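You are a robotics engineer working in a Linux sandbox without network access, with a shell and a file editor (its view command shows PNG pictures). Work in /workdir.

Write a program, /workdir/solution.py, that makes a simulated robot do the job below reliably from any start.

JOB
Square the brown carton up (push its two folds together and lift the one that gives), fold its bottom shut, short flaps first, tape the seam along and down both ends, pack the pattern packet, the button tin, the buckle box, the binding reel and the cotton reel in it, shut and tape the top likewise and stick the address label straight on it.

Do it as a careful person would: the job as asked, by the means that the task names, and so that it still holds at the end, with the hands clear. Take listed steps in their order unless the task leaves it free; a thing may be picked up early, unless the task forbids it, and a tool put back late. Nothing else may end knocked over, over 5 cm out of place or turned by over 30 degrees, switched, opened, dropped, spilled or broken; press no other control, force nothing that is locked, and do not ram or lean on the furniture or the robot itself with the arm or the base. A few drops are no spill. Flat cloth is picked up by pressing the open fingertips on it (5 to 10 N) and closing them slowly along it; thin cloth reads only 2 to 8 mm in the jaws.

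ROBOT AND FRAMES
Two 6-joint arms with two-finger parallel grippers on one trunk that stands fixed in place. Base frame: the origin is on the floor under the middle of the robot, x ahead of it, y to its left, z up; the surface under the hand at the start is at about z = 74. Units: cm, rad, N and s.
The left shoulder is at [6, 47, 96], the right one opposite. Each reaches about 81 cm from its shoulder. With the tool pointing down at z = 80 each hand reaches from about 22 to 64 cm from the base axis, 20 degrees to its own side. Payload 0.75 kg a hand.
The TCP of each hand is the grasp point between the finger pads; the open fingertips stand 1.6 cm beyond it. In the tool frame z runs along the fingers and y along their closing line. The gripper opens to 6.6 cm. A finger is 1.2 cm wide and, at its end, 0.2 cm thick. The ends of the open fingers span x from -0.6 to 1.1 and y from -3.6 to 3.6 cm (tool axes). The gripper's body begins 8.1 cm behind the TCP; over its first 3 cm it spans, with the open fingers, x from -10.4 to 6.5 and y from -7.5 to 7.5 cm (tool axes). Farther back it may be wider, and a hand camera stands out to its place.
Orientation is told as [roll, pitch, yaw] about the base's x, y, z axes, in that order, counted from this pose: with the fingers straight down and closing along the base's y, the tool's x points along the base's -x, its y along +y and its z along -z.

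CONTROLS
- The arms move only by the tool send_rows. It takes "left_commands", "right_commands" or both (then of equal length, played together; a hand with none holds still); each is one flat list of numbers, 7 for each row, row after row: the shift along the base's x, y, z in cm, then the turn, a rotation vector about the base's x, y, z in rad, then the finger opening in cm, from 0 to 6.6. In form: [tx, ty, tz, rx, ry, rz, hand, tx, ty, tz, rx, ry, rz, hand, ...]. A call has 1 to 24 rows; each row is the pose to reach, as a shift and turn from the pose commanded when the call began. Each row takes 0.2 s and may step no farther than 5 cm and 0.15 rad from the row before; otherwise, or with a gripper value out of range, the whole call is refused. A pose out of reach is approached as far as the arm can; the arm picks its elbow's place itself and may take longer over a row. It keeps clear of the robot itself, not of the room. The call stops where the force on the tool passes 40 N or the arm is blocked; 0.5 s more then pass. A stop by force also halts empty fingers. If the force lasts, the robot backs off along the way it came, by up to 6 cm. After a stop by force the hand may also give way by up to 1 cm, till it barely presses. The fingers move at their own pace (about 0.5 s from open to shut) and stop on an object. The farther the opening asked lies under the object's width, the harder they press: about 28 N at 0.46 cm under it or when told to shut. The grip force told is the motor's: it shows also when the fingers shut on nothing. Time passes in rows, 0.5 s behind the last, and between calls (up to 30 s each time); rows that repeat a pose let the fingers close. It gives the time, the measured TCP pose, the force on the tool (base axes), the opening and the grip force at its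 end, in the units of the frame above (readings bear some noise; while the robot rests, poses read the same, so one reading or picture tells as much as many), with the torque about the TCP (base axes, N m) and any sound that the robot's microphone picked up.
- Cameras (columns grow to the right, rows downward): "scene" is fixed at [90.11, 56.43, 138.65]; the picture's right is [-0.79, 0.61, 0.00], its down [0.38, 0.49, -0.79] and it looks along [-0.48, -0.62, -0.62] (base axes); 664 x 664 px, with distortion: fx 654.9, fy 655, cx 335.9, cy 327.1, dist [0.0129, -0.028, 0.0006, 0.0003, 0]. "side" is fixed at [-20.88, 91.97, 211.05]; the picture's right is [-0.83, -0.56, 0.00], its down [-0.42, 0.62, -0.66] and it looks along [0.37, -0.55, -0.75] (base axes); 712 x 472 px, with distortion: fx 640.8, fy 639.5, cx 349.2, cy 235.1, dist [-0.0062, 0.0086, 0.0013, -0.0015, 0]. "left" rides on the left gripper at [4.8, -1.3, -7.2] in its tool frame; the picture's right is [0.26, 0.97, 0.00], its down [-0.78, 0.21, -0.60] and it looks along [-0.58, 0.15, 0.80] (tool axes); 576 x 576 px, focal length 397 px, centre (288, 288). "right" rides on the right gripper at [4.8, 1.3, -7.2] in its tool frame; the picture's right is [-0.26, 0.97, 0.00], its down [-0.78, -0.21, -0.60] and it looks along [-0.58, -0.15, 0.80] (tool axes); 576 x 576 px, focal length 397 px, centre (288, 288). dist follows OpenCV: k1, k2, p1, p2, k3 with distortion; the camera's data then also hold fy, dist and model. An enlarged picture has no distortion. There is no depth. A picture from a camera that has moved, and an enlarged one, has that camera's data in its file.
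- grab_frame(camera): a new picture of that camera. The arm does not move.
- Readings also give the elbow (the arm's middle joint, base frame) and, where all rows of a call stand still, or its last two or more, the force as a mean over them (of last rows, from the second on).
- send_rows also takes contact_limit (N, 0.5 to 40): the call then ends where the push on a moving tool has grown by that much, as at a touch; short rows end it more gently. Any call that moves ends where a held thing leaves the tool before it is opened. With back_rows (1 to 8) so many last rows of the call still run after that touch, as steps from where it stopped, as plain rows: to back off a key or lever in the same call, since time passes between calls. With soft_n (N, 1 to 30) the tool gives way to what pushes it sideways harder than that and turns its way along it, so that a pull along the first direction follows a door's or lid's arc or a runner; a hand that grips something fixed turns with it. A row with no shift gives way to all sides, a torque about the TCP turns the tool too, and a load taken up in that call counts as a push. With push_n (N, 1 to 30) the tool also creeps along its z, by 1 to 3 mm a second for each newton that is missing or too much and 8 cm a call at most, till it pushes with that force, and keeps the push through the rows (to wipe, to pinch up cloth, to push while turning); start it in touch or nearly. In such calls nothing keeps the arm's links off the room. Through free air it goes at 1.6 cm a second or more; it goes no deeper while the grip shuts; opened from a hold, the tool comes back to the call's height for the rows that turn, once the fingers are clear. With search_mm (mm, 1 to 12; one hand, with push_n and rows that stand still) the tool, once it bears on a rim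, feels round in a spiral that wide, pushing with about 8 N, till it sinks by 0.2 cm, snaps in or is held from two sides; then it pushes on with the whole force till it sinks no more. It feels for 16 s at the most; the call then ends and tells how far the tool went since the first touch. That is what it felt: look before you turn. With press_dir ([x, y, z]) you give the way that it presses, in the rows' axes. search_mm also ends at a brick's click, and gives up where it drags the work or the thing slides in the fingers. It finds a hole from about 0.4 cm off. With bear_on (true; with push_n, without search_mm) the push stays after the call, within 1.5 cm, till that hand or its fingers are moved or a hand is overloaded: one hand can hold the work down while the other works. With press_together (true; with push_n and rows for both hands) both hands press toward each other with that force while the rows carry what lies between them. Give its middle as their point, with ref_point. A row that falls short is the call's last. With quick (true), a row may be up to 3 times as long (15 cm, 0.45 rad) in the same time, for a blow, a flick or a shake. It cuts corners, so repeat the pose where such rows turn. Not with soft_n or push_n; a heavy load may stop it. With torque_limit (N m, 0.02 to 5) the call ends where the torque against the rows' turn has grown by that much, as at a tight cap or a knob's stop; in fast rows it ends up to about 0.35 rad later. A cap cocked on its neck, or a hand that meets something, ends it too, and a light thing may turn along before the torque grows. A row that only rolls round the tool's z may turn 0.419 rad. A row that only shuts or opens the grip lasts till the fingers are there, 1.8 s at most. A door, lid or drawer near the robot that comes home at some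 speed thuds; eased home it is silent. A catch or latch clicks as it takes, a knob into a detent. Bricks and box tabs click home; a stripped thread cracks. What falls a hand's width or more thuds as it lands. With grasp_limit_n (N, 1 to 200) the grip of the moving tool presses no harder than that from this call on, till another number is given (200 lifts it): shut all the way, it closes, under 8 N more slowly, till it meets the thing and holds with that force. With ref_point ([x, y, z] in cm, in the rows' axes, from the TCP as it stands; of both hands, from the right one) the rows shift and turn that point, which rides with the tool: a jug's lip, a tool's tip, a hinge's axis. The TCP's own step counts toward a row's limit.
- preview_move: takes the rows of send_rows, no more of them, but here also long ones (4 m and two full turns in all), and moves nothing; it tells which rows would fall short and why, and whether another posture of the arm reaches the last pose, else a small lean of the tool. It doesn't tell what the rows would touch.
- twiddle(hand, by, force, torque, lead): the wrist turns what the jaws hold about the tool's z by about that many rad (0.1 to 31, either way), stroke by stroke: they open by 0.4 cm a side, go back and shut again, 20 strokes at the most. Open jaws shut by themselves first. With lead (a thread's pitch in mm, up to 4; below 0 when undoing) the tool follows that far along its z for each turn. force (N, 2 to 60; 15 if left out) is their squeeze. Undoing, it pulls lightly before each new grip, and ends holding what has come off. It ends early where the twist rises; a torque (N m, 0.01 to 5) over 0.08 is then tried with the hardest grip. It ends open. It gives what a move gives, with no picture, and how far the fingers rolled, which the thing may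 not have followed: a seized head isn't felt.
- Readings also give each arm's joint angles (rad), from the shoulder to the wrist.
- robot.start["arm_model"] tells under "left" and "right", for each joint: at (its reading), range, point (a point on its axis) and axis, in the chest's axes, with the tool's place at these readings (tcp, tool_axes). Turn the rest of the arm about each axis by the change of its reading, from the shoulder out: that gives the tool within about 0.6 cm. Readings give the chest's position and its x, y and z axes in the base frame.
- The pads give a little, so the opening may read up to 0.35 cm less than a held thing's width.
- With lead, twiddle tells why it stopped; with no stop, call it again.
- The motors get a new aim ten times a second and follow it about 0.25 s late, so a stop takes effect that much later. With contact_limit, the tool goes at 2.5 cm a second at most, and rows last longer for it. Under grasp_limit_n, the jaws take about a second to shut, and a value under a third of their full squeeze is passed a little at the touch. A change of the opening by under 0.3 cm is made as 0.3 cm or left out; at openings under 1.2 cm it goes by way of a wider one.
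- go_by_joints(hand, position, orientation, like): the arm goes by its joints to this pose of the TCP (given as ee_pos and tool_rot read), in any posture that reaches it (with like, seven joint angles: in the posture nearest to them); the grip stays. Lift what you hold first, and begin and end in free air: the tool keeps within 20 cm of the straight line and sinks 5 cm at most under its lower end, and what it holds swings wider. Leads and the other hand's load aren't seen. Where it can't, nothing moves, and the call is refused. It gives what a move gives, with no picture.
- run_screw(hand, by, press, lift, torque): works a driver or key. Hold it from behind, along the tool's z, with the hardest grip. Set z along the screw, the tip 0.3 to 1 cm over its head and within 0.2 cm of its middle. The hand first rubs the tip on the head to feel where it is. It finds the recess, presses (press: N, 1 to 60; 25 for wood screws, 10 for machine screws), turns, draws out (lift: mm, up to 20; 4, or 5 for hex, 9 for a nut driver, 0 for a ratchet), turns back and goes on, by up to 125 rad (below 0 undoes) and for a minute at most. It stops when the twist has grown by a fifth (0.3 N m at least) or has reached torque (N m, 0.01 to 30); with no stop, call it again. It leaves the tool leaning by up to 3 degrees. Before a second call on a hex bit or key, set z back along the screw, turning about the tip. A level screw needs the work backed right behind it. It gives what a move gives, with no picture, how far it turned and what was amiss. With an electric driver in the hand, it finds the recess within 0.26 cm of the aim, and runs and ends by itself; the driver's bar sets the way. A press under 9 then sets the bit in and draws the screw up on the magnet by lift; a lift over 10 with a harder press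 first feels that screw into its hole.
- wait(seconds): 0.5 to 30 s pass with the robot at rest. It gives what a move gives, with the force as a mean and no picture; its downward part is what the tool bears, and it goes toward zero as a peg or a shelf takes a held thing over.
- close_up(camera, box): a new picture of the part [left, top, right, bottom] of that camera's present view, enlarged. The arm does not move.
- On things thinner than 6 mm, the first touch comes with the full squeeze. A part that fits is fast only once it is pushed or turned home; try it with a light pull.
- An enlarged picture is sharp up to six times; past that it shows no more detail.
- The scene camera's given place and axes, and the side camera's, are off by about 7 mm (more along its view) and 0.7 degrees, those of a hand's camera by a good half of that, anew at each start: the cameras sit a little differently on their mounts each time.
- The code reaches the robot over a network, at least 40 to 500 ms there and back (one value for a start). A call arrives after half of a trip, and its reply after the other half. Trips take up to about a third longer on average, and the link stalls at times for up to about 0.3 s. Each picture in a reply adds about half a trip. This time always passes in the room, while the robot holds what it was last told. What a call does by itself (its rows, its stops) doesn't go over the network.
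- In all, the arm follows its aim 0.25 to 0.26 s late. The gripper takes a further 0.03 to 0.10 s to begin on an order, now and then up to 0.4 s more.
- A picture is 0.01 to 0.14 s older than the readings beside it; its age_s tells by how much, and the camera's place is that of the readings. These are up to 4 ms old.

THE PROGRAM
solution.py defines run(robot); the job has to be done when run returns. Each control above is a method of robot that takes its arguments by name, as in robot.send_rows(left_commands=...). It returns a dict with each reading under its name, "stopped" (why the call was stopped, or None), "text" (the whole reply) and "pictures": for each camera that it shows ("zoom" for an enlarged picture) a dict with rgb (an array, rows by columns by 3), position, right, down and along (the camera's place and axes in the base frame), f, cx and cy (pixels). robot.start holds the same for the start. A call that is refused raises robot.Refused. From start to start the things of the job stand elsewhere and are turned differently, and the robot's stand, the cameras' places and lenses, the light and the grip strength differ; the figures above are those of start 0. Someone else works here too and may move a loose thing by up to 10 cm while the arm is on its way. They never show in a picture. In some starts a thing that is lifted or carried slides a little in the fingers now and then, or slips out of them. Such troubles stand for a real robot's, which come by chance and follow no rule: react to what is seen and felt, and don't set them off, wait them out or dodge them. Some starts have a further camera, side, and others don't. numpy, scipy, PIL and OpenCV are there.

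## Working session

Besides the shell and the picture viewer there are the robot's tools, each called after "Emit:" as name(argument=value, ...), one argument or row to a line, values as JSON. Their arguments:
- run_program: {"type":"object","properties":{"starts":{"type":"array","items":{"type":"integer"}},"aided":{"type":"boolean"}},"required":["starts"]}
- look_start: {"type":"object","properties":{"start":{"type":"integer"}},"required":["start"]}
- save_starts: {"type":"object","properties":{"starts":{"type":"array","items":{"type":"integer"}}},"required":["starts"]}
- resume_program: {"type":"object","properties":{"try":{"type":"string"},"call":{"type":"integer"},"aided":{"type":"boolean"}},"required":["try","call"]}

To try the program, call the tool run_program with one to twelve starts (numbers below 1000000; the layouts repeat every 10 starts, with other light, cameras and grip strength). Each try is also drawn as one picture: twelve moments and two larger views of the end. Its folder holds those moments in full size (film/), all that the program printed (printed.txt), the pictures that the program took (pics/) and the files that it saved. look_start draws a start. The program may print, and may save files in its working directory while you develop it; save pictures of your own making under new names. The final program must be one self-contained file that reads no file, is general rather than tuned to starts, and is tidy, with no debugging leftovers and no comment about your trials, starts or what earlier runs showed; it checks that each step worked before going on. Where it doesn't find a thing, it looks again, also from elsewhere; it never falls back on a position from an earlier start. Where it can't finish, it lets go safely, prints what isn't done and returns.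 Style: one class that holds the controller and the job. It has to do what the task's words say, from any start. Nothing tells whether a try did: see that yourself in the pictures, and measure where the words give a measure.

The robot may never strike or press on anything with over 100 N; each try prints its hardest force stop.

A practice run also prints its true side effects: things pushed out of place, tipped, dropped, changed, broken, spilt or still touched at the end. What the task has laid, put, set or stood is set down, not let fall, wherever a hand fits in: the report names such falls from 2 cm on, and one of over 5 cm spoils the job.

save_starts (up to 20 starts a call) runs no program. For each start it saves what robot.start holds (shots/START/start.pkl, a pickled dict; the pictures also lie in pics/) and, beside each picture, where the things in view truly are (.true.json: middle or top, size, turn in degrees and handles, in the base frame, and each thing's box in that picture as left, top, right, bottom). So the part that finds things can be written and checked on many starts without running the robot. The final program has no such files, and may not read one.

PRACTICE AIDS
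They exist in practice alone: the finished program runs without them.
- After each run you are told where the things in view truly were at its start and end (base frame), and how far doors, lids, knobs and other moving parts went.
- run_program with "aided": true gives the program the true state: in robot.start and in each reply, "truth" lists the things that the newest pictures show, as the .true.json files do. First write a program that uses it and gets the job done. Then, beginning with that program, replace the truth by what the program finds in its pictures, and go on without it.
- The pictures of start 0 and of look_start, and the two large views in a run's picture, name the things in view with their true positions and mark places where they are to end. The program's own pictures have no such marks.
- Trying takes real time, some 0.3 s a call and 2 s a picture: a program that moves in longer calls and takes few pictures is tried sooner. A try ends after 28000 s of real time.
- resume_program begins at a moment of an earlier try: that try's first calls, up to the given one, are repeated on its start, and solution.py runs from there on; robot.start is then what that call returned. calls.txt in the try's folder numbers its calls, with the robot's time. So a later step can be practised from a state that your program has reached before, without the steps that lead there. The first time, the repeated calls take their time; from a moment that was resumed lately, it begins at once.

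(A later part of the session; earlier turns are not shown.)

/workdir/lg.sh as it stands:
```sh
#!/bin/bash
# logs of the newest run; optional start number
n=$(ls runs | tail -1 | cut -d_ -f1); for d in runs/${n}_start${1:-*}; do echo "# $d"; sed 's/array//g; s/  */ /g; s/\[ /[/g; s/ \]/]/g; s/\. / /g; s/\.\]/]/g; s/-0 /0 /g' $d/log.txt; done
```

Emit:
run_program(
  starts=[140,150,171,172,173,174,175,176,177,178,179,180],
  aided=true,
)

```text
start 140: the program ran to its end; ended at 1401 s after 721 calls; force stops 4, the hardest at 54 N; side effects: kit carton front top is still touched; picture: runs/070_start140/film.png
truly, at the start (base frame, cm): brown carton middle [40.7, -2.8, 74.2], turned -97.0 degrees; pattern packet middle [46.2, 17.1, 75.9], turned -180.0 degrees; brown carton inside top [36.2, -2.3, 81.8], turned -97.0 degrees; button tin middle [51.3, 26.0, 76.1], turned 176.0 degrees; buckle box middle [42.3, 26.6, 76.0], turned 168.0 degrees; binding reel middle [51.9, 34.6, 76.0], turned 176.0 degrees; cotton reel middle [42.9, 35.2, 77.4], turned 176.0 degrees; address label middle [48.9, -53.2, 82.4], turned -94.0 degrees; brown carton front bottom flap middle [31.8, -1.8, 74.2], turned to 0.0 degrees (shut 90.0, open 0.0); brown carton back bottom flap middle [30.1, -16.7, 75.1], turned to 0.0 degrees (shut 90.0, open 0.0); brown carton left bottom flap middle [32.6, 1.6, 74.8], turned to 0.0 degrees (shut 90.0, open 0.0); brown carton back wall middle [39.0, -17.7, 75.1], turned to 178.0 degrees (shut 90.0, open 0.0); brown carton left wall middle [41.1, 0.6, 74.8], turned to 2.0 degrees (shut 90.0, open 0.0); brown carton right bottom flap middle [30.1, -20.3, 74.4], turned to -0.0 degrees (shut 90.0, open 0.0); brown carton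 right wall middle [38.6, -21.2, 74.4], turned to 2.0 degrees (shut 90.0, open 0.0); brown carton front top flap middle [49.5, -3.9, 74.2], turned to 0.0 degrees (shut 90.0, open 0.0)
truly, at the end (base frame, cm): brown carton middle [40.2, 0.6, 79.2], turned -39.0 degrees; pattern packet middle [33.6, -3.8, 75.7], turned -40.0 degrees; button tin middle [36.6, -7.1, 77.9], turned -164.0 degrees; buckle box middle [31.8, -2.4, 77.8], turned 140.0 degrees; binding reel middle [36.0, -6.9, 80.2], turned -179.0 degrees; cotton reel middle [41.0, -10.2, 77.2], turned -89.0 degrees; address label middle [49.0, -53.2, 82.4], turned -94.0 degrees; brown carton front top flap middle [37.8, -2.3, 84.3], turned to 90.3 degrees (shut 90.0, open 0.0); brown carton left top flap middle [30.0, -0.8, 83.9], turned to 90.0 degrees (shut 90.0, open 0.0); brown carton right top flap middle [41.2, -10.3, 83.9], turned to 90.0 degrees (shut 90.0, open 0.0); brown carton left wall middle [26.9, 1.5, 79.2], turned to 87.4 degrees (shut 90.0, open 0.0); brown carton front bottom flap middle [37.8, -2.3, 74.2], turned to 90.0 degrees (shut 90.0, open 0.0); brown carton left bottom flap middle [30.0, -0.8, 74.5], turned to 89.7 degrees (shut 90.0, open 0.0); brown carton back top flap middle [30.2, -12.7, 87.9], turned to -19.6 degrees (shut 90.0, open 0.0); brown carton back wall middle [31.0, -11.7, 79.2], turned to 92.6 degrees (shut 90.0, open 0.0); brown carton back bottom flap middle [33.4, -8.8, 74.2], turned to 90.0 degrees (shut 90.0, open 0.0)
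truly, parts that move: brown carton front bottom flap turns from 90 (shut) to 0 (open) degrees: 0 at the start, -0.7 to 90.4 on the way, 90 at the end; brown carton back bottom flap turns from 90 (shut) to 0 (open) degrees: 0 at the start, -6.4 to 90.3 on the way, 90 at the end; brown carton left bottom flap turns from 90 (shut) to 0 (open) degrees: 0 at the start, 0 to 126.9 on the way, 89.7 at the end; brown carton back wall turns from 90 (shut) to 0 (open) degrees: 178 at the start, 45 to 178 on the way, 92.6 at the end; brown carton left wall turns from 90 (shut) to 0 (open) degrees: 2 at the start, 2 to 135 on the way, 87.4 at the end; brown carton right bottom flap turns from 90 (shut) to 0 (open) degrees: -0 at the start, -0 to 130 on the way, 89.6 at the end; brown carton right wall turns from 90 (shut) to 0 (open) degrees: 2 at the start, 2 to 135 on the way, 87.4 at the end; brown carton front top flap turns from 90 (shut) to 0 (open) degrees: 0 at the start, -41.8 to 90.4 on the way, 90.3 at the end

start 150: the program ran to its end; ended at 441 s after 289 calls; force stops 1, the hardest at 57 N; side effects: none; picture: runs/070_start150/film.png
truly, at the start (base frame, cm): brown carton middle [40.7, -2.8, 74.2], turned -97.0 degrees; pattern packet middle [46.2, 17.1, 75.9], turned -180.0 degrees; brown carton inside top [36.2, -2.3, 81.8], turned -97.0 degrees; button tin middle [51.3, 26.0, 76.1], turned 176.0 degrees; buckle box middle [42.3, 26.6, 76.0], turned 168.0 degrees; binding reel middle [51.9, 34.6, 76.0], turned 176.0 degrees; cotton reel middle [42.9, 35.2, 77.4], turned 176.0 degrees; address label middle [48.9, -53.2, 82.4], turned -94.0 degrees; goods board middle [46.9, 27.9, 74.4], turned 176.0 degrees; brown carton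 front bottom flap middle [31.8, -1.8, 74.2], turned to 0.0 degrees (shut 90.0, open 0.0); brown carton left bottom flap middle [32.6, 1.6, 74.8], turned to 0.0 degrees (shut 90.0, open 0.0); brown carton back bottom flap middle [30.1, -16.7, 75.1], turned to 0.0 degrees (shut 90.0, open 0.0); brown carton left wall middle [41.1, 0.6, 74.8], turned to 2.0 degrees (shut 90.0, open 0.0); brown carton back wall middle [39.0, -17.7, 75.1], turned to 178.0 degrees (shut 90.0, open 0.0); brown carton left top flap middle [49.5, -0.3, 74.8], turned to 0.0 degrees (shut 90.0, open 0.0); brown carton front top flap middle [49.5, -3.9, 74.2], turned to 0.0 degrees (shut 90.0, open 0.0)
truly, at the end (base frame, cm): brown carton middle [34.7, 0.9, 79.2], turned -90.0 degrees; pattern packet middle [46.1, 17.2, 75.9], turned 180.0 degrees; brown carton inside top [27.0, 0.9, 74.8], turned -90.0 degrees; button tin middle [51.3, 26.1, 76.1], turned 176.0 degrees; buckle box middle [42.3, 26.7, 76.0], turned 168.0 degrees; binding reel middle [51.9, 34.7, 76.0], turned 176.0 degrees; cotton reel middle [42.9, 35.3, 77.4], turned 176.0 degrees; address label middle [48.9, -53.2, 82.4], turned -94.0 degrees; label feeder middle [51.5, -53.4, 78.6], turned -94.0 degrees; packing tool board middle [47.0, -46.2, 74.4], turned -94.0 degrees; red tape gun middle [47.5, -40.3, 77.8], turned 2.0 degrees; goods board middle [46.9, 28.0, 74.4], turned 176.0 degrees
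truly, parts that move: brown carton front bottom flap turns from 90 (shut) to 0 (open) degrees: 0 at the start, -4.1 to 90.3 on the way, 90.2 at the end; brown carton left bottom flap turns from 90 (shut) to 0 (open) degrees: 0 at the start, 0 to 127 on the way, 89.9 at the end; brown carton back bottom flap turns from 90 (shut) to 0 (open) degrees: 0 at the start, -6.1 to 90.3 on the way, 90.1 at the end; brown carton left wall turns from 90 (shut) to 0 (open) degrees: 2 at the start, 2 to 135 on the way, 87.4 at the end; brown carton back wall turns from 90 (shut) to 0 (open) degrees: 178 at the start, 45 to 178 on the way, 92.6 at the end; brown carton left top flap turns from 90 (shut) to 0 (open) degrees: 0 at the start, 0 to 3.5 on the way, 1 at the end; brown carton front top flap turns from 90 (shut) to 0 (open) degrees: 0 at the start, -63.7 to 1.7 on the way, -27.8 at the end; brown carton back top flap turns from 90 (shut) to 0 (open) degrees: 0 at the start, -40.7 to 1.4 on the way, -17.1 at the end

start 171: the program ran to its end; ended at 896 s after 539 calls; force stops 0; side effects: none; picture: runs/070_start171/film.png
truly, at the start (base frame, cm): brown carton middle [44.7, -0.1, 74.2], turned -100.0 degrees; pattern packet middle [43.7, 30.0, 75.9], turned 135.0 degrees; brown carton inside top [40.3, 0.7, 81.8], turned -100.0 degrees; button tin middle [53.6, 32.7, 76.1], turned 131.0 degrees; buckle box middle [47.7, 39.5, 76.0], turned 123.0 degrees; binding reel middle [60.1, 38.3, 76.0], turned 131.0 degrees; cotton reel middle [54.2, 45.1, 77.4], turned 131.0 degrees; address label middle [51.3, -50.7, 82.4], turned -91.0 degrees; brown carton back bottom flap middle [33.3, -13.3, 75.1], turned to 0.0 degrees (shut 90.0,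 open 0.0); brown carton left bottom flap middle [36.9, 4.8, 74.8], turned to 0.0 degrees (shut 90.0, open 0.0); brown carton front bottom flap middle [35.9, 1.4, 74.2], turned to 0.0 degrees (shut 90.0, open 0.0); goods board middle [51.9, 37.1, 74.4], turned 131.0 degrees; brown carton left wall middle [45.3, 3.4, 74.8], turned to 2.0 degrees (shut 90.0, open 0.0); brown carton back wall middle [42.1, -14.9, 75.1], turned to 178.0 degrees (shut 90.0, open 0.0); brown carton left top flap middle [53.6, 1.9, 74.8], turned to 0.0 degrees (shut 90.0, open 0.0); brown carton back top flap middle [50.8, -16.4, 75.1], turned to 0.0 degrees (shut 90.0, open 0.0)
truly, at the end (base frame, cm): brown carton middle [41.6, 0.9, 79.2], turned -36.0 degrees; pattern packet middle [35.4, -4.2, 75.7], turned 144.0 degrees; brown carton inside top [37.1, -5.3, 74.8], turned -36.0 degrees; button tin middle [38.5, -6.6, 77.9], turned 140.0 degrees; buckle box middle [33.3, -2.8, 77.8], turned 144.0 degrees; binding reel middle [37.8, -6.1, 80.2], turned 140.0 degrees; cotton reel middle [43.1, -9.7, 77.2], turned 167.0 degrees; address label middle [35.1, -7.8, 84.5], turned -126.0 degrees; label feeder middle [53.9, -50.8, 78.6], turned -91.0 degrees; packing tool board middle [48.9, -43.9, 74.4], turned -91.0 degrees; red tape gun middle [48.7, -37.0, 77.8], turned 18.0 degrees; goods board middle [51.9, 37.1, 74.4], turned 131.0 degrees
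truly, parts that move: brown carton back bottom flap turns from 90 (shut) to 0 (open) degrees: 0 at the start, -5.3 to 90.3 on the way, 90 at the end; brown carton left bottom flap turns from 90 (shut) to 0 (open) degrees: 0 at the start, 0 to 127 on the way, 89.7 at the end; brown carton front bottom flap turns from 90 (shut) to 0 (open) degrees: 0 at the start, -2.9 to 90.3 on the way, 90 at the end; brown carton left wall turns from 90 (shut) to 0 (open) degrees: 2 at the start, 2 to 135 on the way, 88.9 at the end; brown carton back wall turns from 90 (shut) to 0 (open) degrees: 178 at the start, 45 to 178 on the way, 91.1 at the end; brown carton left top flap turns from 90 (shut) to 0 (open) degrees: 0 at the start, 0 to 128.7 on the way, 89.9 at the end; brown carton back top flap turns from 90 (shut) to 0 (open) degrees: 0 at the start, -44.4 to 90.4 on the way, 90.2 at the end; brown carton front top flap turns from 90 (shut) to 0 (open) degrees: 0 at the start, -38 to 90.3 on the way, 90.2 at the end

start 172: the program ran to its end; ended at 795 s after 533 calls; force stops 0; side effects: none; picture: runs/070_start172/film.png
truly, at the start (base frame, cm): brown carton middle [33.8, 10.2, 74.2], turned -79.0 degrees; pattern packet middle [55.6, 39.4, 75.9], turned -146.0 degrees; brown carton inside top [29.5, 9.4, 81.8], turned -79.0 degrees; button tin middle [54.9, 49.6, 76.1], turned -150.0 degrees; buckle box middle [47.1, 45.0, 76.0], turned -158.0 degrees; binding reel middle [50.5, 57.0, 76.0], turned -150.0 degrees; cotton reel middle [42.7, 52.4, 77.4], turned -150.0 degrees; address label middle [42.4, -40.0, 82.4], turned -95.0 degrees; brown carton back wall middle [36.7, -4.5, 75.1], turned to 178.0 degrees (shut 90.0, open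 0.0); brown carton back bottom flap middle [28.0, -6.2, 75.1], turned to 0.0 degrees (shut 90.0, open 0.0); brown carton back top flap middle [45.4, -2.7, 75.1], turned to 0.0 degrees (shut 90.0, open 0.0); brown carton left wall middle [33.1, 13.7, 74.8], turned to 2.0 degrees (shut 90.0, open 0.0); brown carton front bottom flap middle [25.1, 8.5, 74.2], turned to 0.0 degrees (shut 90.0, open 0.0); brown carton front top flap middle [42.5, 12.0, 74.2], turned to 0.0 degrees (shut 90.0, open 0.0); brown carton left bottom flap middle [24.8, 12.0, 74.8], turned to 0.0 degrees (shut 90.0, open 0.0); brown carton left top flap middle [41.5, 15.3, 74.8], turned to 0.0 degrees (shut 90.0, open 0.0)
truly, at the end (base frame, cm): brown carton middle [39.9, 0.3, 79.2], turned -35.0 degrees; pattern packet middle [33.8, -5.0, 75.7], turned -35.0 degrees; brown carton inside top [35.5, -6.0, 74.8], turned -35.0 degrees; button tin middle [36.9, -7.2, 77.9], turned -153.0 degrees; buckle box middle [31.7, -3.6, 77.8], turned 146.0 degrees; binding reel middle [36.6, -7.0, 80.2], turned -169.0 degrees; cotton reel middle [41.2, -10.3, 77.2], turned -81.0 degrees; address label middle [33.8, -8.7, 84.5], turned -126.0 degrees; label feeder middle [45.0, -40.2, 78.6], turned -95.0 degrees; goods board middle [50.2, 48.7, 74.4], turned -150.0 degrees; packing tool board middle [40.5, -33.0, 74.4], turned -95.0 degrees; red tape gun middle [41.1, -27.2, 77.8], turned 6.0 degrees
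truly, parts that move: brown carton back wall turns from 90 (shut) to 0 (open) degrees: 178 at the start, 45 to 178 on the way, 91 at the end; brown carton back bottom flap turns from 90 (shut) to 0 (open) degrees: 0 at the start, -6.2 to 90.3 on the way, 90 at the end; brown carton back top flap turns from 90 (shut) to 0 (open) degrees: 0 at the start, -42.9 to 90.4 on the way, 90.2 at the end; brown carton left wall turns from 90 (shut) to 0 (open) degrees: 2 at the start, 2 to 135 on the way, 89 at the end; brown carton front bottom flap turns from 90 (shut) to 0 (open) degrees: 0 at the start, -2.5 to 90.4 on the way, 90 at the end; brown carton front top flap turns from 90 (shut) to 0 (open) degrees: 0 at the start, -40.6 to 90.3 on the way, 90.3 at the end; brown carton left bottom flap turns from 90 (shut) to 0 (open) degrees: 0 at the start, 0 to 127 on the way, 89.7 at the end; brown carton left top flap turns from 90 (shut) to 0 (open) degrees: 0 at the start, 0 to 126.6 on the way, 89.9 at the end

start 173: the program ran to its end; ended at 385 s after 231 calls; force stops 0; side effects: none; picture: runs/070_start173/film.png
truly, at the start (base frame, cm): brown carton middle [43.0, 3.5, 74.2], turned -90.0 degrees; pattern packet middle [67.8, 29.9, 75.9], turned -129.0 degrees; brown carton inside top [38.5, 3.5, 81.8], turned -90.0 degrees; button tin middle [64.1, 39.5, 76.1], turned -133.0 degrees; buckle box middle [58.0, 32.9, 76.0], turned -141.0 degrees; binding reel middle [57.8, 45.4, 76.0], turned -133.0 degrees; cotton reel middle [51.7, 38.8, 77.4], turned -133.0 degrees; address label middle [47.5, -45.8, 82.4], turned -90.0 degrees; brown carton back bottom flap middle [34.1, -11.5, 75.1], turned to 0.0 degrees (shut 90.0, open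 0.0); brown carton back wall middle [43.0, -11.5, 75.1], turned to 178.0 degrees (shut 90.0, open 0.0); brown carton front bottom flap middle [34.1, 3.5, 74.2], turned to 0.0 degrees (shut 90.0, open 0.0); brown carton left bottom flap middle [34.5, 7.0, 74.8], turned to 0.0 degrees (shut 90.0, open 0.0); brown carton left wall middle [43.0, 7.0, 74.8], turned to 2.0 degrees (shut 90.0, open 0.0); brown carton back top flap middle [51.9, -11.5, 75.1], turned to 0.0 degrees (shut 90.0, open 0.0); goods board middle [59.9, 37.3, 74.4], turned -133.0 degrees; brown carton front top flap middle [51.9, 3.5, 74.2], turned to 0.0 degrees (shut 90.0, open 0.0)
truly, at the end (base frame, cm): brown carton middle [34.7, -12.7, 86.6], turned -27.0 degrees; pattern packet middle [67.8, 29.9, 75.9], turned -129.0 degrees; brown carton inside top [38.2, -5.9, 91.1], turned -27.0 degrees; button tin middle [64.1, 39.5, 76.1], turned -133.0 degrees; buckle box middle [58.0, 32.9, 76.0], turned -141.0 degrees; binding reel middle [57.8, 45.4, 76.0], turned -133.0 degrees; cotton reel middle [51.7, 38.8, 77.4], turned -133.0 degrees; address label middle [47.5, -45.8, 82.4], turned -90.0 degrees; brown carton right bottom flap middle [45.1, -9.3, 91.3], turned to 90.0 degrees (shut 90.0, open 0.0); brown carton right wall middle [48.5, -11.2, 86.6], turned to 87.4 degrees (shut 90.0, open 0.0); brown carton front bottom flap middle [36.5, -9.3, 91.7], turned to 90.3 degrees (shut 90.0, open 0.0); red tape gun middle [44.8, -32.7, 77.8], turned 12.0 degrees; brown carton back bottom flap middle [40.6, -2.8, 91.7], turned to 90.3 degrees (shut 90.0, open 0.0); brown carton right top flap middle [48.4, -11.2, 78.2], turned to 0.0 degrees (shut 90.0, open 0.0); brown carton front top flap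 middle [34.7, -12.7, 77.8], turned to 0.3 degrees (shut 90.0, open 0.0); brown carton left bottom flap middle [31.9, -2.8, 91.3], turned to 90.0 degrees (shut 90.0, open 0.0)
truly, parts that move: brown carton back bottom flap turns from 90 (shut) to 0 (open) degrees: 0 at the start, -6.3 to 90.3 on the way, 90.3 at the end; brown carton back wall turns from 90 (shut) to 0 (open) degrees: 178 at the start, 45 to 178 on the way, 92.6 at the end; brown carton front bottom flap turns from 90 (shut) to 0 (open) degrees: 0 at the start, -2.4 to 90.3 on the way, 90.3 at the end; brown carton left bottom flap turns from 90 (shut) to 0 (open) degrees: 0 at the start, 0 to 127.4 on the way, 90 at the end; brown carton left wall turns from 90 (shut) to 0 (open) degrees: 2 at the start, 2 to 135 on the way, 87.4 at the end; brown carton back top flap turns from 90 (shut) to 0 (open) degrees: 0 at the start, -5.9 to 1.9 on the way, 0.6 at the end; brown carton front top flap turns from 90 (shut) to 0 (open) degrees: 0 at the start, 0 to 1.4 on the way, 0.3 at the end; brown carton left top flap turns from 90 (shut) to 0 (open) degrees: 0 at the start, 0 to 0 on the way, 0 at the end

start 174: the program ran to its end; ended at 849 s after 558 calls; force stops 0; side effects: none; picture: runs/070_start174/film.png
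truly, at the start (base frame, cm): brown carton middle [42.8, 3.5, 74.2], turned -68.0 degrees; pattern packet middle [40.3, 42.8, 75.9], turned 75.0 degrees; brown carton inside top [38.7, 1.8, 81.8], turned -68.0 degrees; button tin middle [47.6, 35.6, 76.1], turned 71.0 degrees; buckle box middle [50.5, 44.1, 76.0], turned 63.0 degrees; binding reel middle [55.7, 32.8, 76.0], turned 71.0 degrees; cotton reel middle [58.6, 41.3, 77.4], turned 71.0 degrees; address label middle [48.9, -46.9, 82.4], turned -93.0 degrees; brown carton front bottom flap middle [34.6, 0.2, 74.2], turned to 0.0 degrees (shut 90.0, open 0.0); brown carton left bottom flap middle [33.6, 3.6, 74.8], turned to 0.0 degrees (shut 90.0, open 0.0); brown carton left wall middle [41.5, 6.7, 74.8], turned to 2.0 degrees (shut 90.0, open 0.0); brown carton back bottom flap middle [40.1, -13.7, 75.1], turned to 0.0 degrees (shut 90.0, open 0.0); brown carton back wall middle [48.4, -10.5, 75.1], turned to 178.0 degrees (shut 90.0, open 0.0); brown carton left top flap middle [49.4, 9.9, 74.8], turned to 0.0 degrees (shut 90.0, open 0.0); brown carton front top flap middle [51.1, 6.7, 74.2], turned to 0.0 degrees (shut 90.0, open 0.0); goods board middle [50.5, 39.3, 74.4], turned 71.0 degrees
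truly, at the end (base frame, cm): brown carton middle [43.6, 1.0, 79.2], turned -28.0 degrees; pattern packet middle [37.8, -4.6, 75.7], turned 152.0 degrees; brown carton inside top [40.0, -5.7, 74.8], turned -28.0 degrees; button tin middle [41.2, -6.5, 77.9], turned 87.0 degrees; buckle box middle [35.5, -3.6, 77.8], turned 152.0 degrees; binding reel middle [40.9, -6.3, 80.2], turned 87.0 degrees; cotton reel middle [46.3, -9.5, 77.2], turned 97.0 degrees; address label middle [38.2, -8.3, 84.5], turned -120.0 degrees; label feeder middle [51.5, -47.0, 78.6], turned -93.0 degrees; packing tool board middle [46.7, -40.0, 74.4], turned -93.0 degrees; red tape gun middle [46.9, -33.7, 77.8], turned 10.0 degrees; goods board middle [50.5, 39.3, 74.4], turned 71.0 degrees
truly, parts that move: brown carton front bottom flap turns from 90 (shut) to 0 (open) degrees: 0 at the start, -2.4 to 90.4 on the way, 90 at the end; brown carton left bottom flap turns from 90 (shut) to 0 (open) degrees: 0 at the start, 0 to 126.8 on the way, 89.7 at the end; brown carton left wall turns from 90 (shut) to 0 (open) degrees: 2 at the start, 2 to 135 on the way, 89 at the end; brown carton back bottom flap turns from 90 (shut) to 0 (open) degrees: 0 at the start, -6.2 to 90.3 on the way, 90 at the end; brown carton back wall turns from 90 (shut) to 0 (open) degrees: 178 at the start, 45 to 178 on the way, 91 at the end; brown carton left top flap turns from 90 (shut) to 0 (open) degrees: 0 at the start, 0 to 128.7 on the way, 89.9 at the end; brown carton front top flap turns from 90 (shut) to 0 (open) degrees: 0 at the start, -40.9 to 90.3 on the way, 90.2 at the end; brown carton back top flap turns from 90 (shut) to 0 (open) degrees: 0 at the start, -42.6 to 90.4 on the way, 90.2 at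 the end

start 175: the program ran to its end; ended at 860 s after 564 calls; force stops 0; side effects: none; picture: runs/070_start175/film.png
truly, at the start (base frame, cm): brown carton middle [37.2, 15.5, 74.2], turned -90.0 degrees; pattern packet middle [43.7, 44.4, 75.9], turned 98.0 degrees; brown carton inside top [32.7, 15.5, 81.8], turned -90.0 degrees; button tin middle [53.1, 40.5, 76.1], turned 94.0 degrees; buckle box middle [52.6, 49.5, 76.0], turned 86.0 degrees; binding reel middle [61.7, 41.0, 76.0], turned 94.0 degrees; cotton reel middle [61.2, 50.0, 77.4], turned 94.0 degrees; address label middle [51.3, -39.7, 82.4], turned -91.0 degrees; brown carton back wall middle [37.1, 0.5, 75.1], turned to 178.0 degrees (shut 90.0, open 0.0); brown carton back bottom flap middle [28.2, 0.6, 75.1], turned to 0.0 degrees (shut 90.0, open 0.0); brown carton back top flap middle [46.0, 0.4, 75.1], turned to 0.0 degrees (shut 90.0, open 0.0); brown carton front bottom flap middle [28.3, 15.5, 74.2], turned to 0.0 degrees (shut 90.0, open 0.0); brown carton left wall middle [37.2, 19.0, 74.8], turned to 2.0 degrees (shut 90.0, open 0.0); brown carton front top flap middle [46.1, 15.4, 74.2], turned to 0.0 degrees (shut 90.0, open 0.0); brown carton left bottom flap middle [28.7, 19.1, 74.8], turned to 0.0 degrees (shut 90.0, open 0.0); brown carton left top flap middle [45.7, 18.9, 74.8], turned to 0.0 degrees (shut 90.0, open 0.0)
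truly, at the end (base frame, cm): brown carton middle [40.4, 0.7, 79.2], turned -34.0 degrees; pattern packet middle [34.1, -4.4, 75.7], turned 148.0 degrees; button tin middle [37.4, -6.6, 77.9], turned 122.0 degrees; buckle box middle [31.6, -3.3, 77.8], turned 148.0 degrees; binding reel middle [37.0, -6.4, 80.2], turned 107.0 degrees; cotton reel middle [41.9, -9.2, 77.2], turned 103.0 degrees; address label middle [34.7, -8.5, 84.5], turned -125.0 degrees; label feeder middle [53.9, -39.7, 78.6], turned -91.0 degrees; goods board middle [54.5, 45.1, 74.4], turned 94.0 degrees; packing tool board middle [48.8, -32.9, 74.4], turned -91.0 degrees; red tape gun middle [49.7, -27.8, 77.8], turned 8.0 degrees
truly, parts that move: brown carton back wall turns from 90 (shut) to 0 (open) degrees: 178 at the start, 45 to 178 on the way, 91 at the end; brown carton back bottom flap turns from 90 (shut) to 0 (open) degrees: 0 at the start, -6.3 to 90.3 on the way, 90 at the end; brown carton back top flap turns from 90 (shut) to 0 (open) degrees: 0 at the start, -41.4 to 90.4 on the way, 90.2 at the end; brown carton front bottom flap turns from 90 (shut) to 0 (open) degrees: 0 at the start, -1 to 90.3 on the way, 90 at the end; brown carton left wall turns from 90 (shut) to 0 (open) degrees: 2 at the start, 2 to 135 on the way, 89 at the end; brown carton front top flap turns from 90 (shut) to 0 (open) degrees: 0 at the start, -42 to 90.3 on the way, 90.2 at the end; brown carton left bottom flap turns from 90 (shut) to 0 (open) degrees: 0 at the start, 0 to 127 on the way, 89.7 at the end; brown carton left top flap turns from 90 (shut) to 0 (open) degrees: 0 at the start, 0 to 128.5 on the way, 89.9 at the end

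start 176: the program ran to its end; ended at 778 s after 414 calls; force stops 0; side effects: none; picture: runs/070_start176/film.png
truly, at the start (base frame, cm): brown carton middle [45.3, 10.4, 74.2], turned -87.0 degrees; pattern packet middle [59.3, 35.2, 75.9], turned -84.0 degrees; brown carton inside top [40.8, 10.2, 81.8], turned -87.0 degrees; button tin middle [50.0, 39.4, 76.1], turned -88.0 degrees; buckle box middle [50.3, 30.4, 76.0], turned -96.0 degrees; binding reel middle [41.4, 39.1, 76.0], turned -88.0 degrees; cotton reel middle [41.7, 30.1, 77.4], turned -88.0 degrees; address label middle [54.8, -41.4, 82.4], turned -86.0 degrees; brown carton back bottom flap middle [37.2, -5.1, 75.1], turned to 0.0 degrees (shut 90.0, open 0.0); brown carton front bottom flap middle [36.4, 9.9, 74.2], turned to 0.0 degrees (shut 90.0, open 0.0); brown carton back wall middle [46.1, -4.6, 75.1], turned to 178.0 degrees (shut 90.0, open 0.0); brown carton left bottom flap middle [36.6, 13.4, 74.8], turned to 0.0 degrees (shut 90.0, open 0.0); brown carton left wall middle [45.1, 13.9, 74.8], turned to 2.0 degrees (shut 90.0, open 0.0); goods board middle [48.5, 34.8, 74.4], turned -88.0 degrees; brown carton back top flap middle [55.0, -4.1, 75.1], turned to 0.0 degrees (shut 90.0, open 0.0); brown carton front top flap middle [54.1, 10.9, 74.2], turned to 0.0 degrees (shut 90.0, open 0.0)
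truly, at the end (base frame, cm): brown carton middle [47.4, -1.3, 79.2], turned -93.0 degrees; pattern packet middle [39.8, 1.2, 75.7], turned -94.0 degrees; brown carton inside top [39.7, -0.9, 74.8], turned -93.0 degrees; button tin middle [39.7, -2.6, 77.9], turned -136.0 degrees; buckle box middle [39.9, 3.9, 77.8], turned -93.0 degrees; binding reel middle [39.4, -2.4, 80.2], turned -136.0 degrees; cotton reel middle [41.7, 30.1, 77.4], turned -88.0 degrees; address label middle [54.8, -41.4, 82.4], turned -86.0 degrees; goods board middle [48.5, 34.8, 74.4], turned -88.0 degrees; label feeder middle [57.4, -41.2, 78.6], turned -86.0 degrees; packing tool board middle [51.9, -34.7, 74.4], turned -86.0 degrees; red tape gun middle [51.4, -28.7, 77.8], turned 14.0 degrees
truly, parts that move: brown carton back bottom flap turns from 90 (shut) to 0 (open) degrees: 0 at the start, -6 to 90.3 on the way, 90.1 at the end; brown carton front bottom flap turns from 90 (shut) to 0 (open) degrees: 0 at the start, -2.2 to 90.3 on the way, 90.1 at the end; brown carton back wall turns from 90 (shut) to 0 (open) degrees: 178 at the start, 45 to 178 on the way, 92.6 at the end; brown carton left bottom flap turns from 90 (shut) to 0 (open) degrees: 0 at the start, 0 to 126.9 on the way, 89.8 at the end; brown carton left wall turns from 90 (shut) to 0 (open) degrees: 2 at the start, 2 to 135 on the way, 87.4 at the end; brown carton back top flap turns from 90 (shut) to 0 (open) degrees: 0 at the start, -42.8 to 2.9 on the way, -18.9 at the end; brown carton front top flap turns from 90 (shut) to 0 (open) degrees: 0 at the start, -38.2 to 1.7 on the way, -16.5 at the end; brown carton left top flap turns from 90 (shut) to 0 (open) degrees: 0 at the start, 0 to 0 on the way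, 0 at the end

start 177: the program ran to its end; ended at 847 s after 546 calls; force stops 1, the hardest at 40 N; side effects: none; picture: runs/070_start177/film.png
truly, at the start (base frame, cm): brown carton middle [39.0, 0.1, 74.2], turned -99.0 degrees; pattern packet middle [54.8, 49.2, 75.9], turned -7.0 degrees; brown carton inside top [34.6, 0.8, 81.8], turned -99.0 degrees; button tin middle [48.7, 41.0, 76.1], turned -11.0 degrees; buckle box middle [57.6, 39.4, 76.0], turned -19.0 degrees; binding reel middle [47.2, 32.6, 76.0], turned -11.0 degrees; cotton reel middle [56.0, 30.9, 77.4], turned -11.0 degrees; address label middle [46.8, -48.1, 82.4], turned -90.0 degrees; brown carton left wall middle [39.5, 3.6, 74.8], turned to 2.0 degrees (shut 90.0, open 0.0); brown carton front bottom flap middle [30.2, 1.5, 74.2], turned to 0.0 degrees (shut 90.0, open 0.0); brown carton left bottom flap middle [31.1, 4.9, 74.8], turned to 0.0 degrees (shut 90.0, open 0.0); brown carton back wall middle [36.7, -14.7, 75.1], turned to 178.0 degrees (shut 90.0, open 0.0); brown carton back bottom flap middle [27.9, -13.3, 75.1], turned to 0.0 degrees (shut 90.0, open 0.0); brown carton left top flap middle [47.9, 2.3, 74.8], turned to 0.0 degrees (shut 90.0, open 0.0); brown carton front top flap middle [47.7, -1.2, 74.2], turned to 0.0 degrees (shut 90.0, open 0.0); brown carton back top flap middle [45.5, -16.0, 75.1], turned to 0.0 degrees (shut 90.0, open 0.0)
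truly, at the end (base frame, cm): brown carton middle [41.3, 1.2, 79.2], turned -35.0 degrees; pattern packet middle [35.3, -3.7, 75.7], turned -35.0 degrees; brown carton inside top [36.9, -5.1, 74.8], turned -35.0 degrees; button tin middle [38.2, -6.1, 77.9], turned -2.0 degrees; buckle box middle [32.8, -2.4, 77.8], turned -35.0 degrees; binding reel middle [37.7, -5.4, 80.2], turned -1.0 degrees; cotton reel middle [42.7, -9.1, 77.2], turned -2.0 degrees; address label middle [34.9, -7.5, 84.5], turned -126.0 degrees; label feeder middle [49.4, -48.2, 78.6], turned -90.0 degrees; packing tool board middle [44.4, -41.3, 74.4], turned -90.0 degrees; red tape gun middle [45.1, -35.4, 77.8], turned 8.0 degrees; goods board middle [52.9, 38.6, 74.4], turned -11.0 degrees
truly, parts that move: brown carton left wall turns from 90 (shut) to 0 (open) degrees: 2 at the start, 2 to 135 on the way, 88.8 at the end; brown carton front bottom flap turns from 90 (shut) to 0 (open) degrees: 0 at the start, -0.4 to 90.3 on the way, 90 at the end; brown carton left bottom flap turns from 90 (shut) to 0 (open) degrees: 0 at the start, 0 to 127.2 on the way, 89.7 at the end; brown carton back wall turns from 90 (shut) to 0 (open) degrees: 178 at the start, 45 to 178 on the way, 91.2 at the end; brown carton back bottom flap turns from 90 (shut) to 0 (open) degrees: 0 at the start, -6.7 to 90.3 on the way, 90 at the end; brown carton left top flap turns from 90 (shut) to 0 (open) degrees: 0 at the start, 0 to 128.4 on the way, 89.9 at the end; brown carton front top flap turns from 90 (shut) to 0 (open) degrees: 0 at the start, -42.1 to 90.3 on the way, 90.2 at the end; brown carton back top flap turns from 90 (shut) to 0 (open) degrees: 0 at the start, -43.3 to 90.4 on the way, 90.2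 at the end

start 178: the program ran to its end; ended at 239 s after 135 calls; force stops 0; side effects: kit carton back is still touched; kit carton back bottom is still touched; kit carton left bottom is still touched; picture: runs/070_start178/film.png
truly, at the start (base frame, cm): brown carton middle [38.6, 11.7, 74.2], turned -83.0 degrees; pattern packet middle [55.4, 38.2, 75.9], turned -105.0 degrees; brown carton inside top [34.1, 11.1, 81.8], turned -83.0 degrees; button tin middle [48.2, 45.4, 76.1], turned -109.0 degrees; buckle box middle [45.3, 36.9, 76.0], turned -117.0 degrees; binding reel middle [40.0, 48.2, 76.0], turned -109.0 degrees; cotton reel middle [37.1, 39.7, 77.4], turned -109.0 degrees; address label middle [47.0, -39.5, 82.4], turned -89.0 degrees; brown carton back bottom flap middle [31.6, -4.3, 75.1], turned to 0.0 degrees (shut 90.0, open 0.0); brown carton back wall middle [40.4, -3.2, 75.1], turned to 178.0 degrees (shut 90.0, open 0.0); brown carton front bottom flap middle [29.7, 10.6, 74.2], turned to 0.0 degrees (shut 90.0, open 0.0); brown carton left bottom flap middle [29.7, 14.1, 74.8], turned to 0.0 degrees (shut 90.0, open 0.0); brown carton left wall middle [38.1, 15.1, 74.8], turned to 2.0 degrees (shut 90.0, open 0.0); brown carton back top flap middle [49.2, -2.1, 75.1], turned to 0.0 degrees (shut 90.0, open 0.0); brown carton front top flap middle [47.4, 12.7, 74.2], turned to 0.0 degrees (shut 90.0, open 0.0); brown carton left top flap middle [46.6, 16.2, 74.8], turned to 0.0 degrees (shut 90.0, open 0.0)
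truly, at the end (base frame, cm): brown carton middle [33.3, -12.7, 86.6], turned -32.0 degrees; pattern packet middle [55.4, 38.2, 75.9], turned -105.0 degrees; brown carton inside top [37.2, -6.4, 91.6], turned -32.0 degrees; button tin middle [48.2, 45.4, 76.1], turned -109.0 degrees; buckle box middle [45.3, 36.9, 76.0], turned -117.0 degrees; binding reel middle [40.0, 48.2, 76.0], turned -109.0 degrees; cotton reel middle [37.1, 39.7, 77.4], turned -109.0 degrees; address label middle [47.0, -39.5, 82.4], turned -89.0 degrees; brown carton left bottom flap middle [31.2, -2.8, 91.3], turned to 97.5 degrees (shut 90.0, open 0.0); brown carton back bottom flap middle [40.4, -2.7, 95.4], turned to 42.3 degrees (shut 90.0, open 0.0); brown carton left wall middle [28.2, -0.4, 87.1], turned to 87.4 degrees (shut 90.0, open 0.0); brown carton right bottom flap middle [43.8, -10.4, 91.4], turned to 97.6 degrees (shut 90.0, open 0.0); brown carton back wall middle [42.0, -0.1, 87.7], turned to 92.6 degrees (shut 90.0, open 0.0); brown carton front bottom flap middle [33.0, -13.1, 95.5], turned to 0.6 degrees (shut 90.0, open 0.0); brown carton right wall middle [47.1, -12.3, 87.2], turned to 87.4 degrees (shut 90.0, open 0.0); brown carton left top flap middle [28.6, 0.1, 78.7], turned to 0.0 degrees (shut 90.0, open 0.0)
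truly, parts that move: brown carton back bottom flap turns from 90 (shut) to 0 (open) degrees: 0 at the start, -6.5 to 42.3 on the way, 42.3 at the end; brown carton back wall turns from 90 (shut) to 0 (open) degrees: 178 at the start, 45 to 178 on the way, 92.6 at the end; brown carton front bottom flap turns from 90 (shut) to 0 (open) degrees: 0 at the start, -1.7 to 0.6 on the way, 0.6 at the end; brown carton left bottom flap turns from 90 (shut) to 0 (open) degrees: 0 at the start, 0 to 127.1 on the way, 97.5 at the end; brown carton left wall turns from 90 (shut) to 0 (open) degrees: 2 at the start, 2 to 135 on the way, 87.4 at the end; brown carton back top flap turns from 90 (shut) to 0 (open) degrees: 0 at the start, 0 to 1 on the way, 1 at the end; brown carton front top flap turns from 90 (shut) to 0 (open) degrees: 0 at the start, 0 to 1.8 on the way, 1.5 at the end; brown carton left top flap turns from 90 (shut) to 0 (open) degrees: 0 at the start, 0 to 0 on the way, 0 at the end

start 179: the program ran to its end; ended at 984 s after 588 calls; force stops 0; side effects: none; picture: runs/070_start179/film.png
truly, at the start (base frame, cm): brown carton middle [39.8, -5.5, 74.2], turned -107.0 degrees; pattern packet middle [45.8, 26.0, 75.9], turned 138.0 degrees; brown carton inside top [35.5, -4.3, 81.8], turned -107.0 degrees; button tin middle [55.5, 29.1, 76.1], turned 134.0 degrees; buckle box middle [49.3, 35.6, 76.0], turned 126.0 degrees; binding reel middle [61.7, 35.1, 76.0], turned 134.0 degrees; cotton reel middle [55.5, 41.6, 77.4], turned 134.0 degrees; address label middle [46.0, -55.2, 82.4], turned -91.0 degrees; brown carton back wall middle [35.5, -19.9, 75.1], turned to 178.0 degrees (shut 90.0, open 0.0); brown carton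 back bottom flap middle [27.0, -17.3, 75.1], turned to 0.0 degrees (shut 90.0, open 0.0); brown carton front bottom flap middle [31.3, -3.0, 74.2], turned to 0.0 degrees (shut 90.0, open 0.0); brown carton left bottom flap middle [32.7, 0.3, 74.8], turned to 0.0 degrees (shut 90.0, open 0.0); brown carton left wall middle [40.8, -2.2, 74.8], turned to 2.0 degrees (shut 90.0, open 0.0); brown carton right bottom flap middle [26.3, -20.8, 74.4], turned to -0.0 degrees (shut 90.0, open 0.0); brown carton back top flap middle [44.0, -22.4, 75.1], turned to 0.0 degrees (shut 90.0, open 0.0); brown carton front top flap middle [48.3, -8.1, 74.2], turned to 0.0 degrees (shut 90.0, open 0.0)
truly, at the end (base frame, cm): brown carton middle [41.0, 1.5, 79.2], turned -33.0 degrees; pattern packet middle [35.0, -3.6, 75.7], turned 147.0 degrees; brown carton inside top [36.8, -5.0, 74.8], turned -33.0 degrees; button tin middle [38.2, -5.8, 77.9], turned 161.0 degrees; buckle box middle [32.6, -2.5, 77.8], turned 148.0 degrees; binding reel middle [37.8, -5.4, 80.2], turned 146.0 degrees; cotton reel middle [42.4, -8.4, 77.2], turned 175.0 degrees; address label middle [35.4, -7.9, 84.6], turned -123.0 degrees; label feeder middle [48.6, -55.3, 78.6], turned -91.0 degrees; red tape gun middle [43.7, -41.8, 77.8], turned 12.0 degrees; packing tool board middle [43.6, -48.4, 74.4], turned -91.0 degrees; goods board middle [53.6, 33.5, 74.4], turned 134.0 degrees
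truly, parts that move: brown carton back wall turns from 90 (shut) to 0 (open) degrees: 178 at the start, 45 to 178 on the way, 90.8 at the end; brown carton back bottom flap turns from 90 (shut) to 0 (open) degrees: 0 at the start, -4.7 to 90.3 on the way, 90 at the end; brown carton front bottom flap turns from 90 (shut) to 0 (open) degrees: 0 at the start, -2.4 to 90.3 on the way, 90 at the end; brown carton left bottom flap turns from 90 (shut) to 0 (open) degrees: 0 at the start, 0 to 127.1 on the way, 89.7 at the end; brown carton left wall turns from 90 (shut) to 0 (open) degrees: 2 at the start, 2 to 135 on the way, 89.2 at the end; brown carton right bottom flap turns from 90 (shut) to 0 (open) degrees: -0 at the start, -0 to 127.7 on the way, 89.7 at the end; brown carton back top flap turns from 90 (shut) to 0 (open) degrees: 0 at the start, -42.3 to 90.4 on the way, 90.2 at the end; brown carton front top flap turns from 90 (shut) to 0 (open) degrees: 0 at the start, -41.5 to 90.3 on the way, 90.2 at the end

start 180: the program ran to its end; ended at 945 s after 635 calls; force stops 5, the hardest at 61 N; side effects: none; picture: runs/070_start180/film.png
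truly, at the start (base frame, cm): brown carton middle [40.7, -2.8, 74.2], turned -97.0 degrees; pattern packet middle [46.1, 17.1, 75.9], turned -180.0 degrees; brown carton inside top [36.2, -2.3, 81.8], turned -97.0 degrees; button tin middle [51.3, 26.0, 76.1], turned 176.0 degrees; buckle box middle [42.3, 26.6, 76.0], turned 168.0 degrees; binding reel middle [51.9, 34.6, 76.0], turned 176.0 degrees; cotton reel middle [42.9, 35.2, 77.4], turned 176.0 degrees; address label middle [49.0, -53.2, 82.4], turned -94.0 degrees; goods board middle [46.9, 27.9, 74.4], turned 176.0 degrees; brown carton left bottom flap middle [32.6, 1.6, 74.8], turned to 0.0 degrees (shut 90.0, open 0.0); brown carton back bottom flap middle [30.1, -16.7, 75.1], turned to 0.0 degrees (shut 90.0, open 0.0); brown carton left wall middle [41.1, 0.7, 74.8], turned to 2.0 degrees (shut 90.0, open 0.0); brown carton front bottom flap middle [31.8, -1.8, 74.2], turned to 0.0 degrees (shut 90.0, open 0.0); brown carton back wall middle [39.0, -17.7, 75.1], turned to 178.0 degrees (shut 90.0, open 0.0); brown carton left top flap middle [49.5, -0.3, 74.8], turned to 0.0 degrees (shut 90.0, open 0.0); brown carton back top flap middle [47.8, -18.7, 75.1], turned to 0.0 degrees (shut 90.0, open 0.0)
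truly, at the end (base frame, cm): brown carton middle [43.8, 0.4, 79.2], turned -28.0 degrees; pattern packet middle [36.3, -4.8, 75.7], turned -29.0 degrees; brown carton inside top [40.2, -6.4, 74.8], turned -28.0 degrees; button tin middle [43.1, -8.3, 77.3], turned -134.0 degrees; buckle box middle [37.0, -5.2, 77.8], turned 152.0 degrees; binding reel middle [39.4, -6.1, 80.3], turned -146.0 degrees; address label middle [38.6, -8.5, 84.5], turned -117.0 degrees; label feeder middle [51.6, -53.4, 78.6], turned -94.0 degrees; packing tool board middle [47.0, -46.2, 74.4], turned -94.0 degrees; red tape gun middle [48.2, -40.3, 77.8], turned 1.0 degrees; goods board middle [46.9, 27.9, 74.4], turned 176.0 degrees
truly, parts that move: brown carton left bottom flap turns from 90 (shut) to 0 (open) degrees: 0 at the start, 0 to 127.9 on the way, 89.7 at the end; brown carton back bottom flap turns from 90 (shut) to 0 (open) degrees: 0 at the start, -5.9 to 90.3 on the way, 90 at the end; brown carton left wall turns from 90 (shut) to 0 (open) degrees: 2 at the start, 2 to 135 on the way, 88.8 at the end; brown carton front bottom flap turns from 90 (shut) to 0 (open) degrees: 0 at the start, -1.6 to 90.3 on the way, 90 at the end; brown carton back wall turns from 90 (shut) to 0 (open) degrees: 178 at the start, 45 to 178 on the way, 91.2 at the end; brown carton left top flap turns from 90 (shut) to 0 (open) degrees: 0 at the start, 0 to 122.3 on the way, 89.9 at the end; brown carton back top flap turns from 90 (shut) to 0 (open) degrees: 0 at the start, -43 to 90.4 on the way, 90.2 at the end; brown carton front top flap turns from 90 (shut) to 0 (open) degrees: 0 at the start, -39.3 to 90.3 on the way, 90.3 at the end
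```

```bash
cd /workdir; cp -r src old/src070; ./lg.sh | grep -E "^# |TROUBLE|!!|tape heard False" | grep -v heard:snap | cut -c1-230
```

```text
# runs/070_start140
#228 tape heard False
 !! #350 put_in:1514 stopped in row 1 (left hand): the force on the tool passed its limit at 46 N (the readings
 !! #352 put_in:1515 stopped in row 8 (left hand): the force on the tool passed its limit at 41 N (the readings
 !! #371 put_in:1514 stopped in row 1 (left hand): the force on the tool passed its limit at 54 N (the readings
 !! #373 put_in:1515 stopped in row 7 (left hand): the force on the tool passed its limit at 42 N (the readings
#587 TROUBLE in pass 1392, in tape
#602 tape heard False
#644 TROUBLE in pass 1392, in tape
#660 tape heard False
#705 TROUBLE in pass 1392, in tape
#721 tape heard False
TROUBLE tape the top RuntimeError('the tape does not cover the seam and both ends') ['tape:1408']
# runs/070_start150
 !! #273 put_in:1514 stopped in row 1 (left hand): the force on the tool passed its limit at 57 N (the readings
TROUBLE pack the goods RuntimeError('the carton is not as it should be') ['pack:1540', 'put_in:1503', 'sight:852', 'locate:847']
# runs/070_start171
# runs/070_start172
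 !! #499 take_label:1582 right hand out of reach, approached as far as the arm can:row 4 (row 4: the arm would meet the robot's body;
# runs/070_start173
TROUBLE turn the carton over Refused('it found no way there; nothing moved') ['turn_over:1431', 'rewind:665', 'call:1669', 'call:67', '_answer:53']
# runs/070_start174
 !! #317 put_in:1521 stopped in row 4 (left hand): the held thing left the tool; the commanded pose is now the 
# runs/070_start175
# runs/070_start176
TROUBLE pack the goods RuntimeError('the cotton reel cannot be made out from close by') ['pack:1540', 'put_in:1506', 'close_in:788']
# runs/070_start177
 !! #503 find:769 stopped in row 1 (right hand): the force on the tool passed its limit at 40 N (the reading
# runs/070_start178
TROUBLE fold the bottom shut RuntimeError('the carton is not as it should be') ['fold_bottom:1183', 'fold_long:1132', 'sight:852', 'locate:847']
# runs/070_start179
# runs/070_start180
 !! #266 put_in:1514 stopped in row 1 (left hand): the force on the tool passed its limit at 56 N (the readings
 !! #268 put_in:1515 stopped in row 8 (left hand): the force on the tool passed its limit at 40 N (the readings
 !! #285 put_in:1514 stopped in row 1 (left hand): the force on the tool passed its limit at 61 N (the readings
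 !! #287 put_in:1515 stopped in row 7 (left hand): the force on the tool passed its limit at 40 N (the readings
 !! #305 put_in:1514 stopped in row 1 (left hand): the force on the tool passed its limit at 57 N (the readings
```

```bash
cd /workdir; export PYTHONPATH=/workdir:$PYTHONPATH; sed -n '1513,1515p' runs/070_start150/solution.py; for s in 150 180; do echo "--- $s"; ./lg.sh $s | sed -n '/pack the goods/,$p' | grep -v "MOVED" | cut -c1-200 | head -22; done; ./lg.sh 150 | grep -E "calibrated"; ./lg.sh 180 | grep -E "calibrated";  ./lg.sh 140 | grep -E "calibrated"; sed -n '268,276p' runs/070_start150/calls.txt; ls runs/070_start150/pics | grep png | tail -22 | tr '\n' ' '
```

```text
        self.move(2.5, left=(p + UP * 3, R))
        self.settle("left", within=0.15)
        if self.still_there(sought, "left", place) and self.move(1.0, left=(p, R)) and self.pose("left")[0][2] < p[2] + 0.7:
--- 150
== #256 pack the goods t391 real990
#262 spread le[-0.1 -0.1 0.1]F[6 -7 1] re[-0.1 -0.6 -0.4]F[9 6 1] th=87 B[r90] T[f-16 b-17] C[38.9 -0.2 79.2] y88
#265 fit [38.8 -0.5 87.9 87.8 -16.3 2.6 -17.7 -0.7] v2 0.00 L67 
#267 search pattern packet [46 17 0] 0.96
#269 fit [46.4 16.8 -1.2 74.7] v1 0.00 L31 pattern packet err[0.3 -0.5 -0.2] yaw 180.0
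#270 fingers free [4.2 4.7]
 !! #273 put_in:1514 stopped in row 1 (left hand): the force on the tool passed its limit at 57 N (the readings
#274 fit [46.5 16.8 -1 74.7] v1 0.00 L17 pattern packet err[0.4 -0.5 -0.2] yaw 180.0
#276 pattern packet gap 6.58 0.0 le[2.1 -0.2 2.1]F[4 0 5] th=87 B[f90 b90 l90] T[f-50] C[31.6 0.2 81.8] y87 TILT22
#277 put gap 6.58 le[2.1 -0.2 2.1]F[4 0 5] th=87 B[f90 b90 l90] T[f-28] C[29.6 0.5 83.1] y83 TILT44
#283 fit [28.7 0.5 89.5 88.1 -9.5 2.4 -11.1 -1.1] v2 0.12 L24 
#286 fit [30.6 0.9 82.5 85.6 -12.7 3.6 -21.7 -8.1] v3 0.24 L24 
#289 fit [28.8 0.5 88.5 87.1 -7.6 2.3 -12.9 -1] v4 0.13 L50 
TROUBLE pack the goods RuntimeError('the carton is not as it should be') ['pack:1540', 'put_in:1503', 'sight:852', 'locate:847']
--- 180
== #249 pack the goods t401 real1080
#255 spread le[0 0.3 -0.2]F[6 -6 1] re[0.2 0 -0.3]F[9 6 2] th=87 B[l90] T[f-17 b-19] C[38.9 -0.2 79.2] y88
#258 fit [39.2 -0.5 87.6 87.3 -15.8 2.2 -17.9 0.7] v2 0.00 L57 
#260 search pattern packet [46.5 16.5 0] 0.91
#262 fit [46.6 16.9 -0.8 74.9] v1 0.00 L27 pattern packet err[0.5 -0.2 -0] yaw -180.0
#263 fingers free [3.8 4.5]
 !! #266 put_in:1514 stopped in row 1 (left hand): the force on the tool passed its limit at 56 N (the readings
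#267 fit [46.7 16.9 -0.5 74.6] v1 0.00 L18 pattern packet err[0.6 -0.2 -0.3] yaw -180.0
 !! #268 put_in:1515 stopped in row 8 (left hand): the force on the tool passed its limit at 40 N (the readings
#269 pattern packet gap 6.52 0.2 le[0 0 0]F[2 0 2] th=87 B[f90 b90 l90] T[f-16 l2] C[39.6 -0.6 79.5] y86
#270 put gap 6.52 le[0 0 0]F[2 0 2] th=87 B[f90 b90 l90] T[f-16 l2] C[39.6 -0.6 79.5] y86
#276 fit [39.8 -0.9 86 87.3 -15.5 2.1 -17.7 0.8] v2 0.00 L58 
#278 search pattern packet [46.5 16.5 0] 0.91
#281 fit [46.4 16.7 -0.6 74.9] v1 0.00 L34 pattern packet err[0.3 -0.4 -0] yaw -180.0
#282 fingers free [3.7 4.2]
 !! #285 put_in:1514 stopped in row 1 (left hand): the force on the tool passed its limit at 61 N (the readings
#286 fit [46.3 16.7 -0.7 74.7] v1 0.00 L23 pattern packet err[0.2 -0.4 -0.2] yaw -180.0
 !! #287 put_in:1515 stopped in row 7 (left hand): the force on the tool passed its limit at 40 N (the readings
#288 pattern packet gap 6.54 0.1 le[0 0 0]F[3 -1 3] th=87 B[f90 b90 l90] T[f-16 l5] C[40.1 -1.3 79.3] y85
#289 put gap 6.54 le[0 0 0]F[3 -1 3] th=87 B[f90 b90 l90] T[f-16 l5] C[40.1 -1.3 79.3] y85
#296 fit [40.2 -2 84.2 87.5 -15.4 1.9 -17.6 0.8] v2 0.00 L59 
#298 search pattern packet [46.5 16.5 0] 0.92
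#40 calibrated [40.6 -3.2 82.7] 0.002 [1.3 0.4 -0.8 -1.7 -1.2 -2.8] [0.5 0.5 -0.3 -3.1 1.1 3.7] [0.4 0.5]
#40 calibrated [40.8 -3.3 83] 0.007 [1.2 0 -0.4 -1.7 -1.2 -2.4] [0.4 -0.3 0.2 -3.2 1 2.8] [2.2 0.1]
#40 calibrated [40.2 -3.3 82.8] 0.019 [1.7 0.1 -0.3 -1.8 -1.1 -2.3] [1 -0.8 0.9 -3.1 0.8 3.8] [0.1 0.1]
268 410.1 s send_rows
269 410.1 s grab_frame
270 410.3 s grab_frame
271 412.0 s send_rows
272 413.0 s send_rows
273 413.9 s send_rows
274 414.0 s grab_frame
275 416.3 s send_rows
276 416.3 s close_up
270_right.png 277_zoom.png 279_zoom.png 281_zoom.png 286_zoom.png 289_zoom.png 292_zoom.png 293_zoom.png 300_zoom.png 302_zoom.png 303_zoom.png 304_zoom.png 305_zoom.png 307_left.png 308_left.png 312_left.png 315_zoom.png 316_zoom.png 321_zoom.png 322_zoom.png 324_right.png 327_right.png 
```

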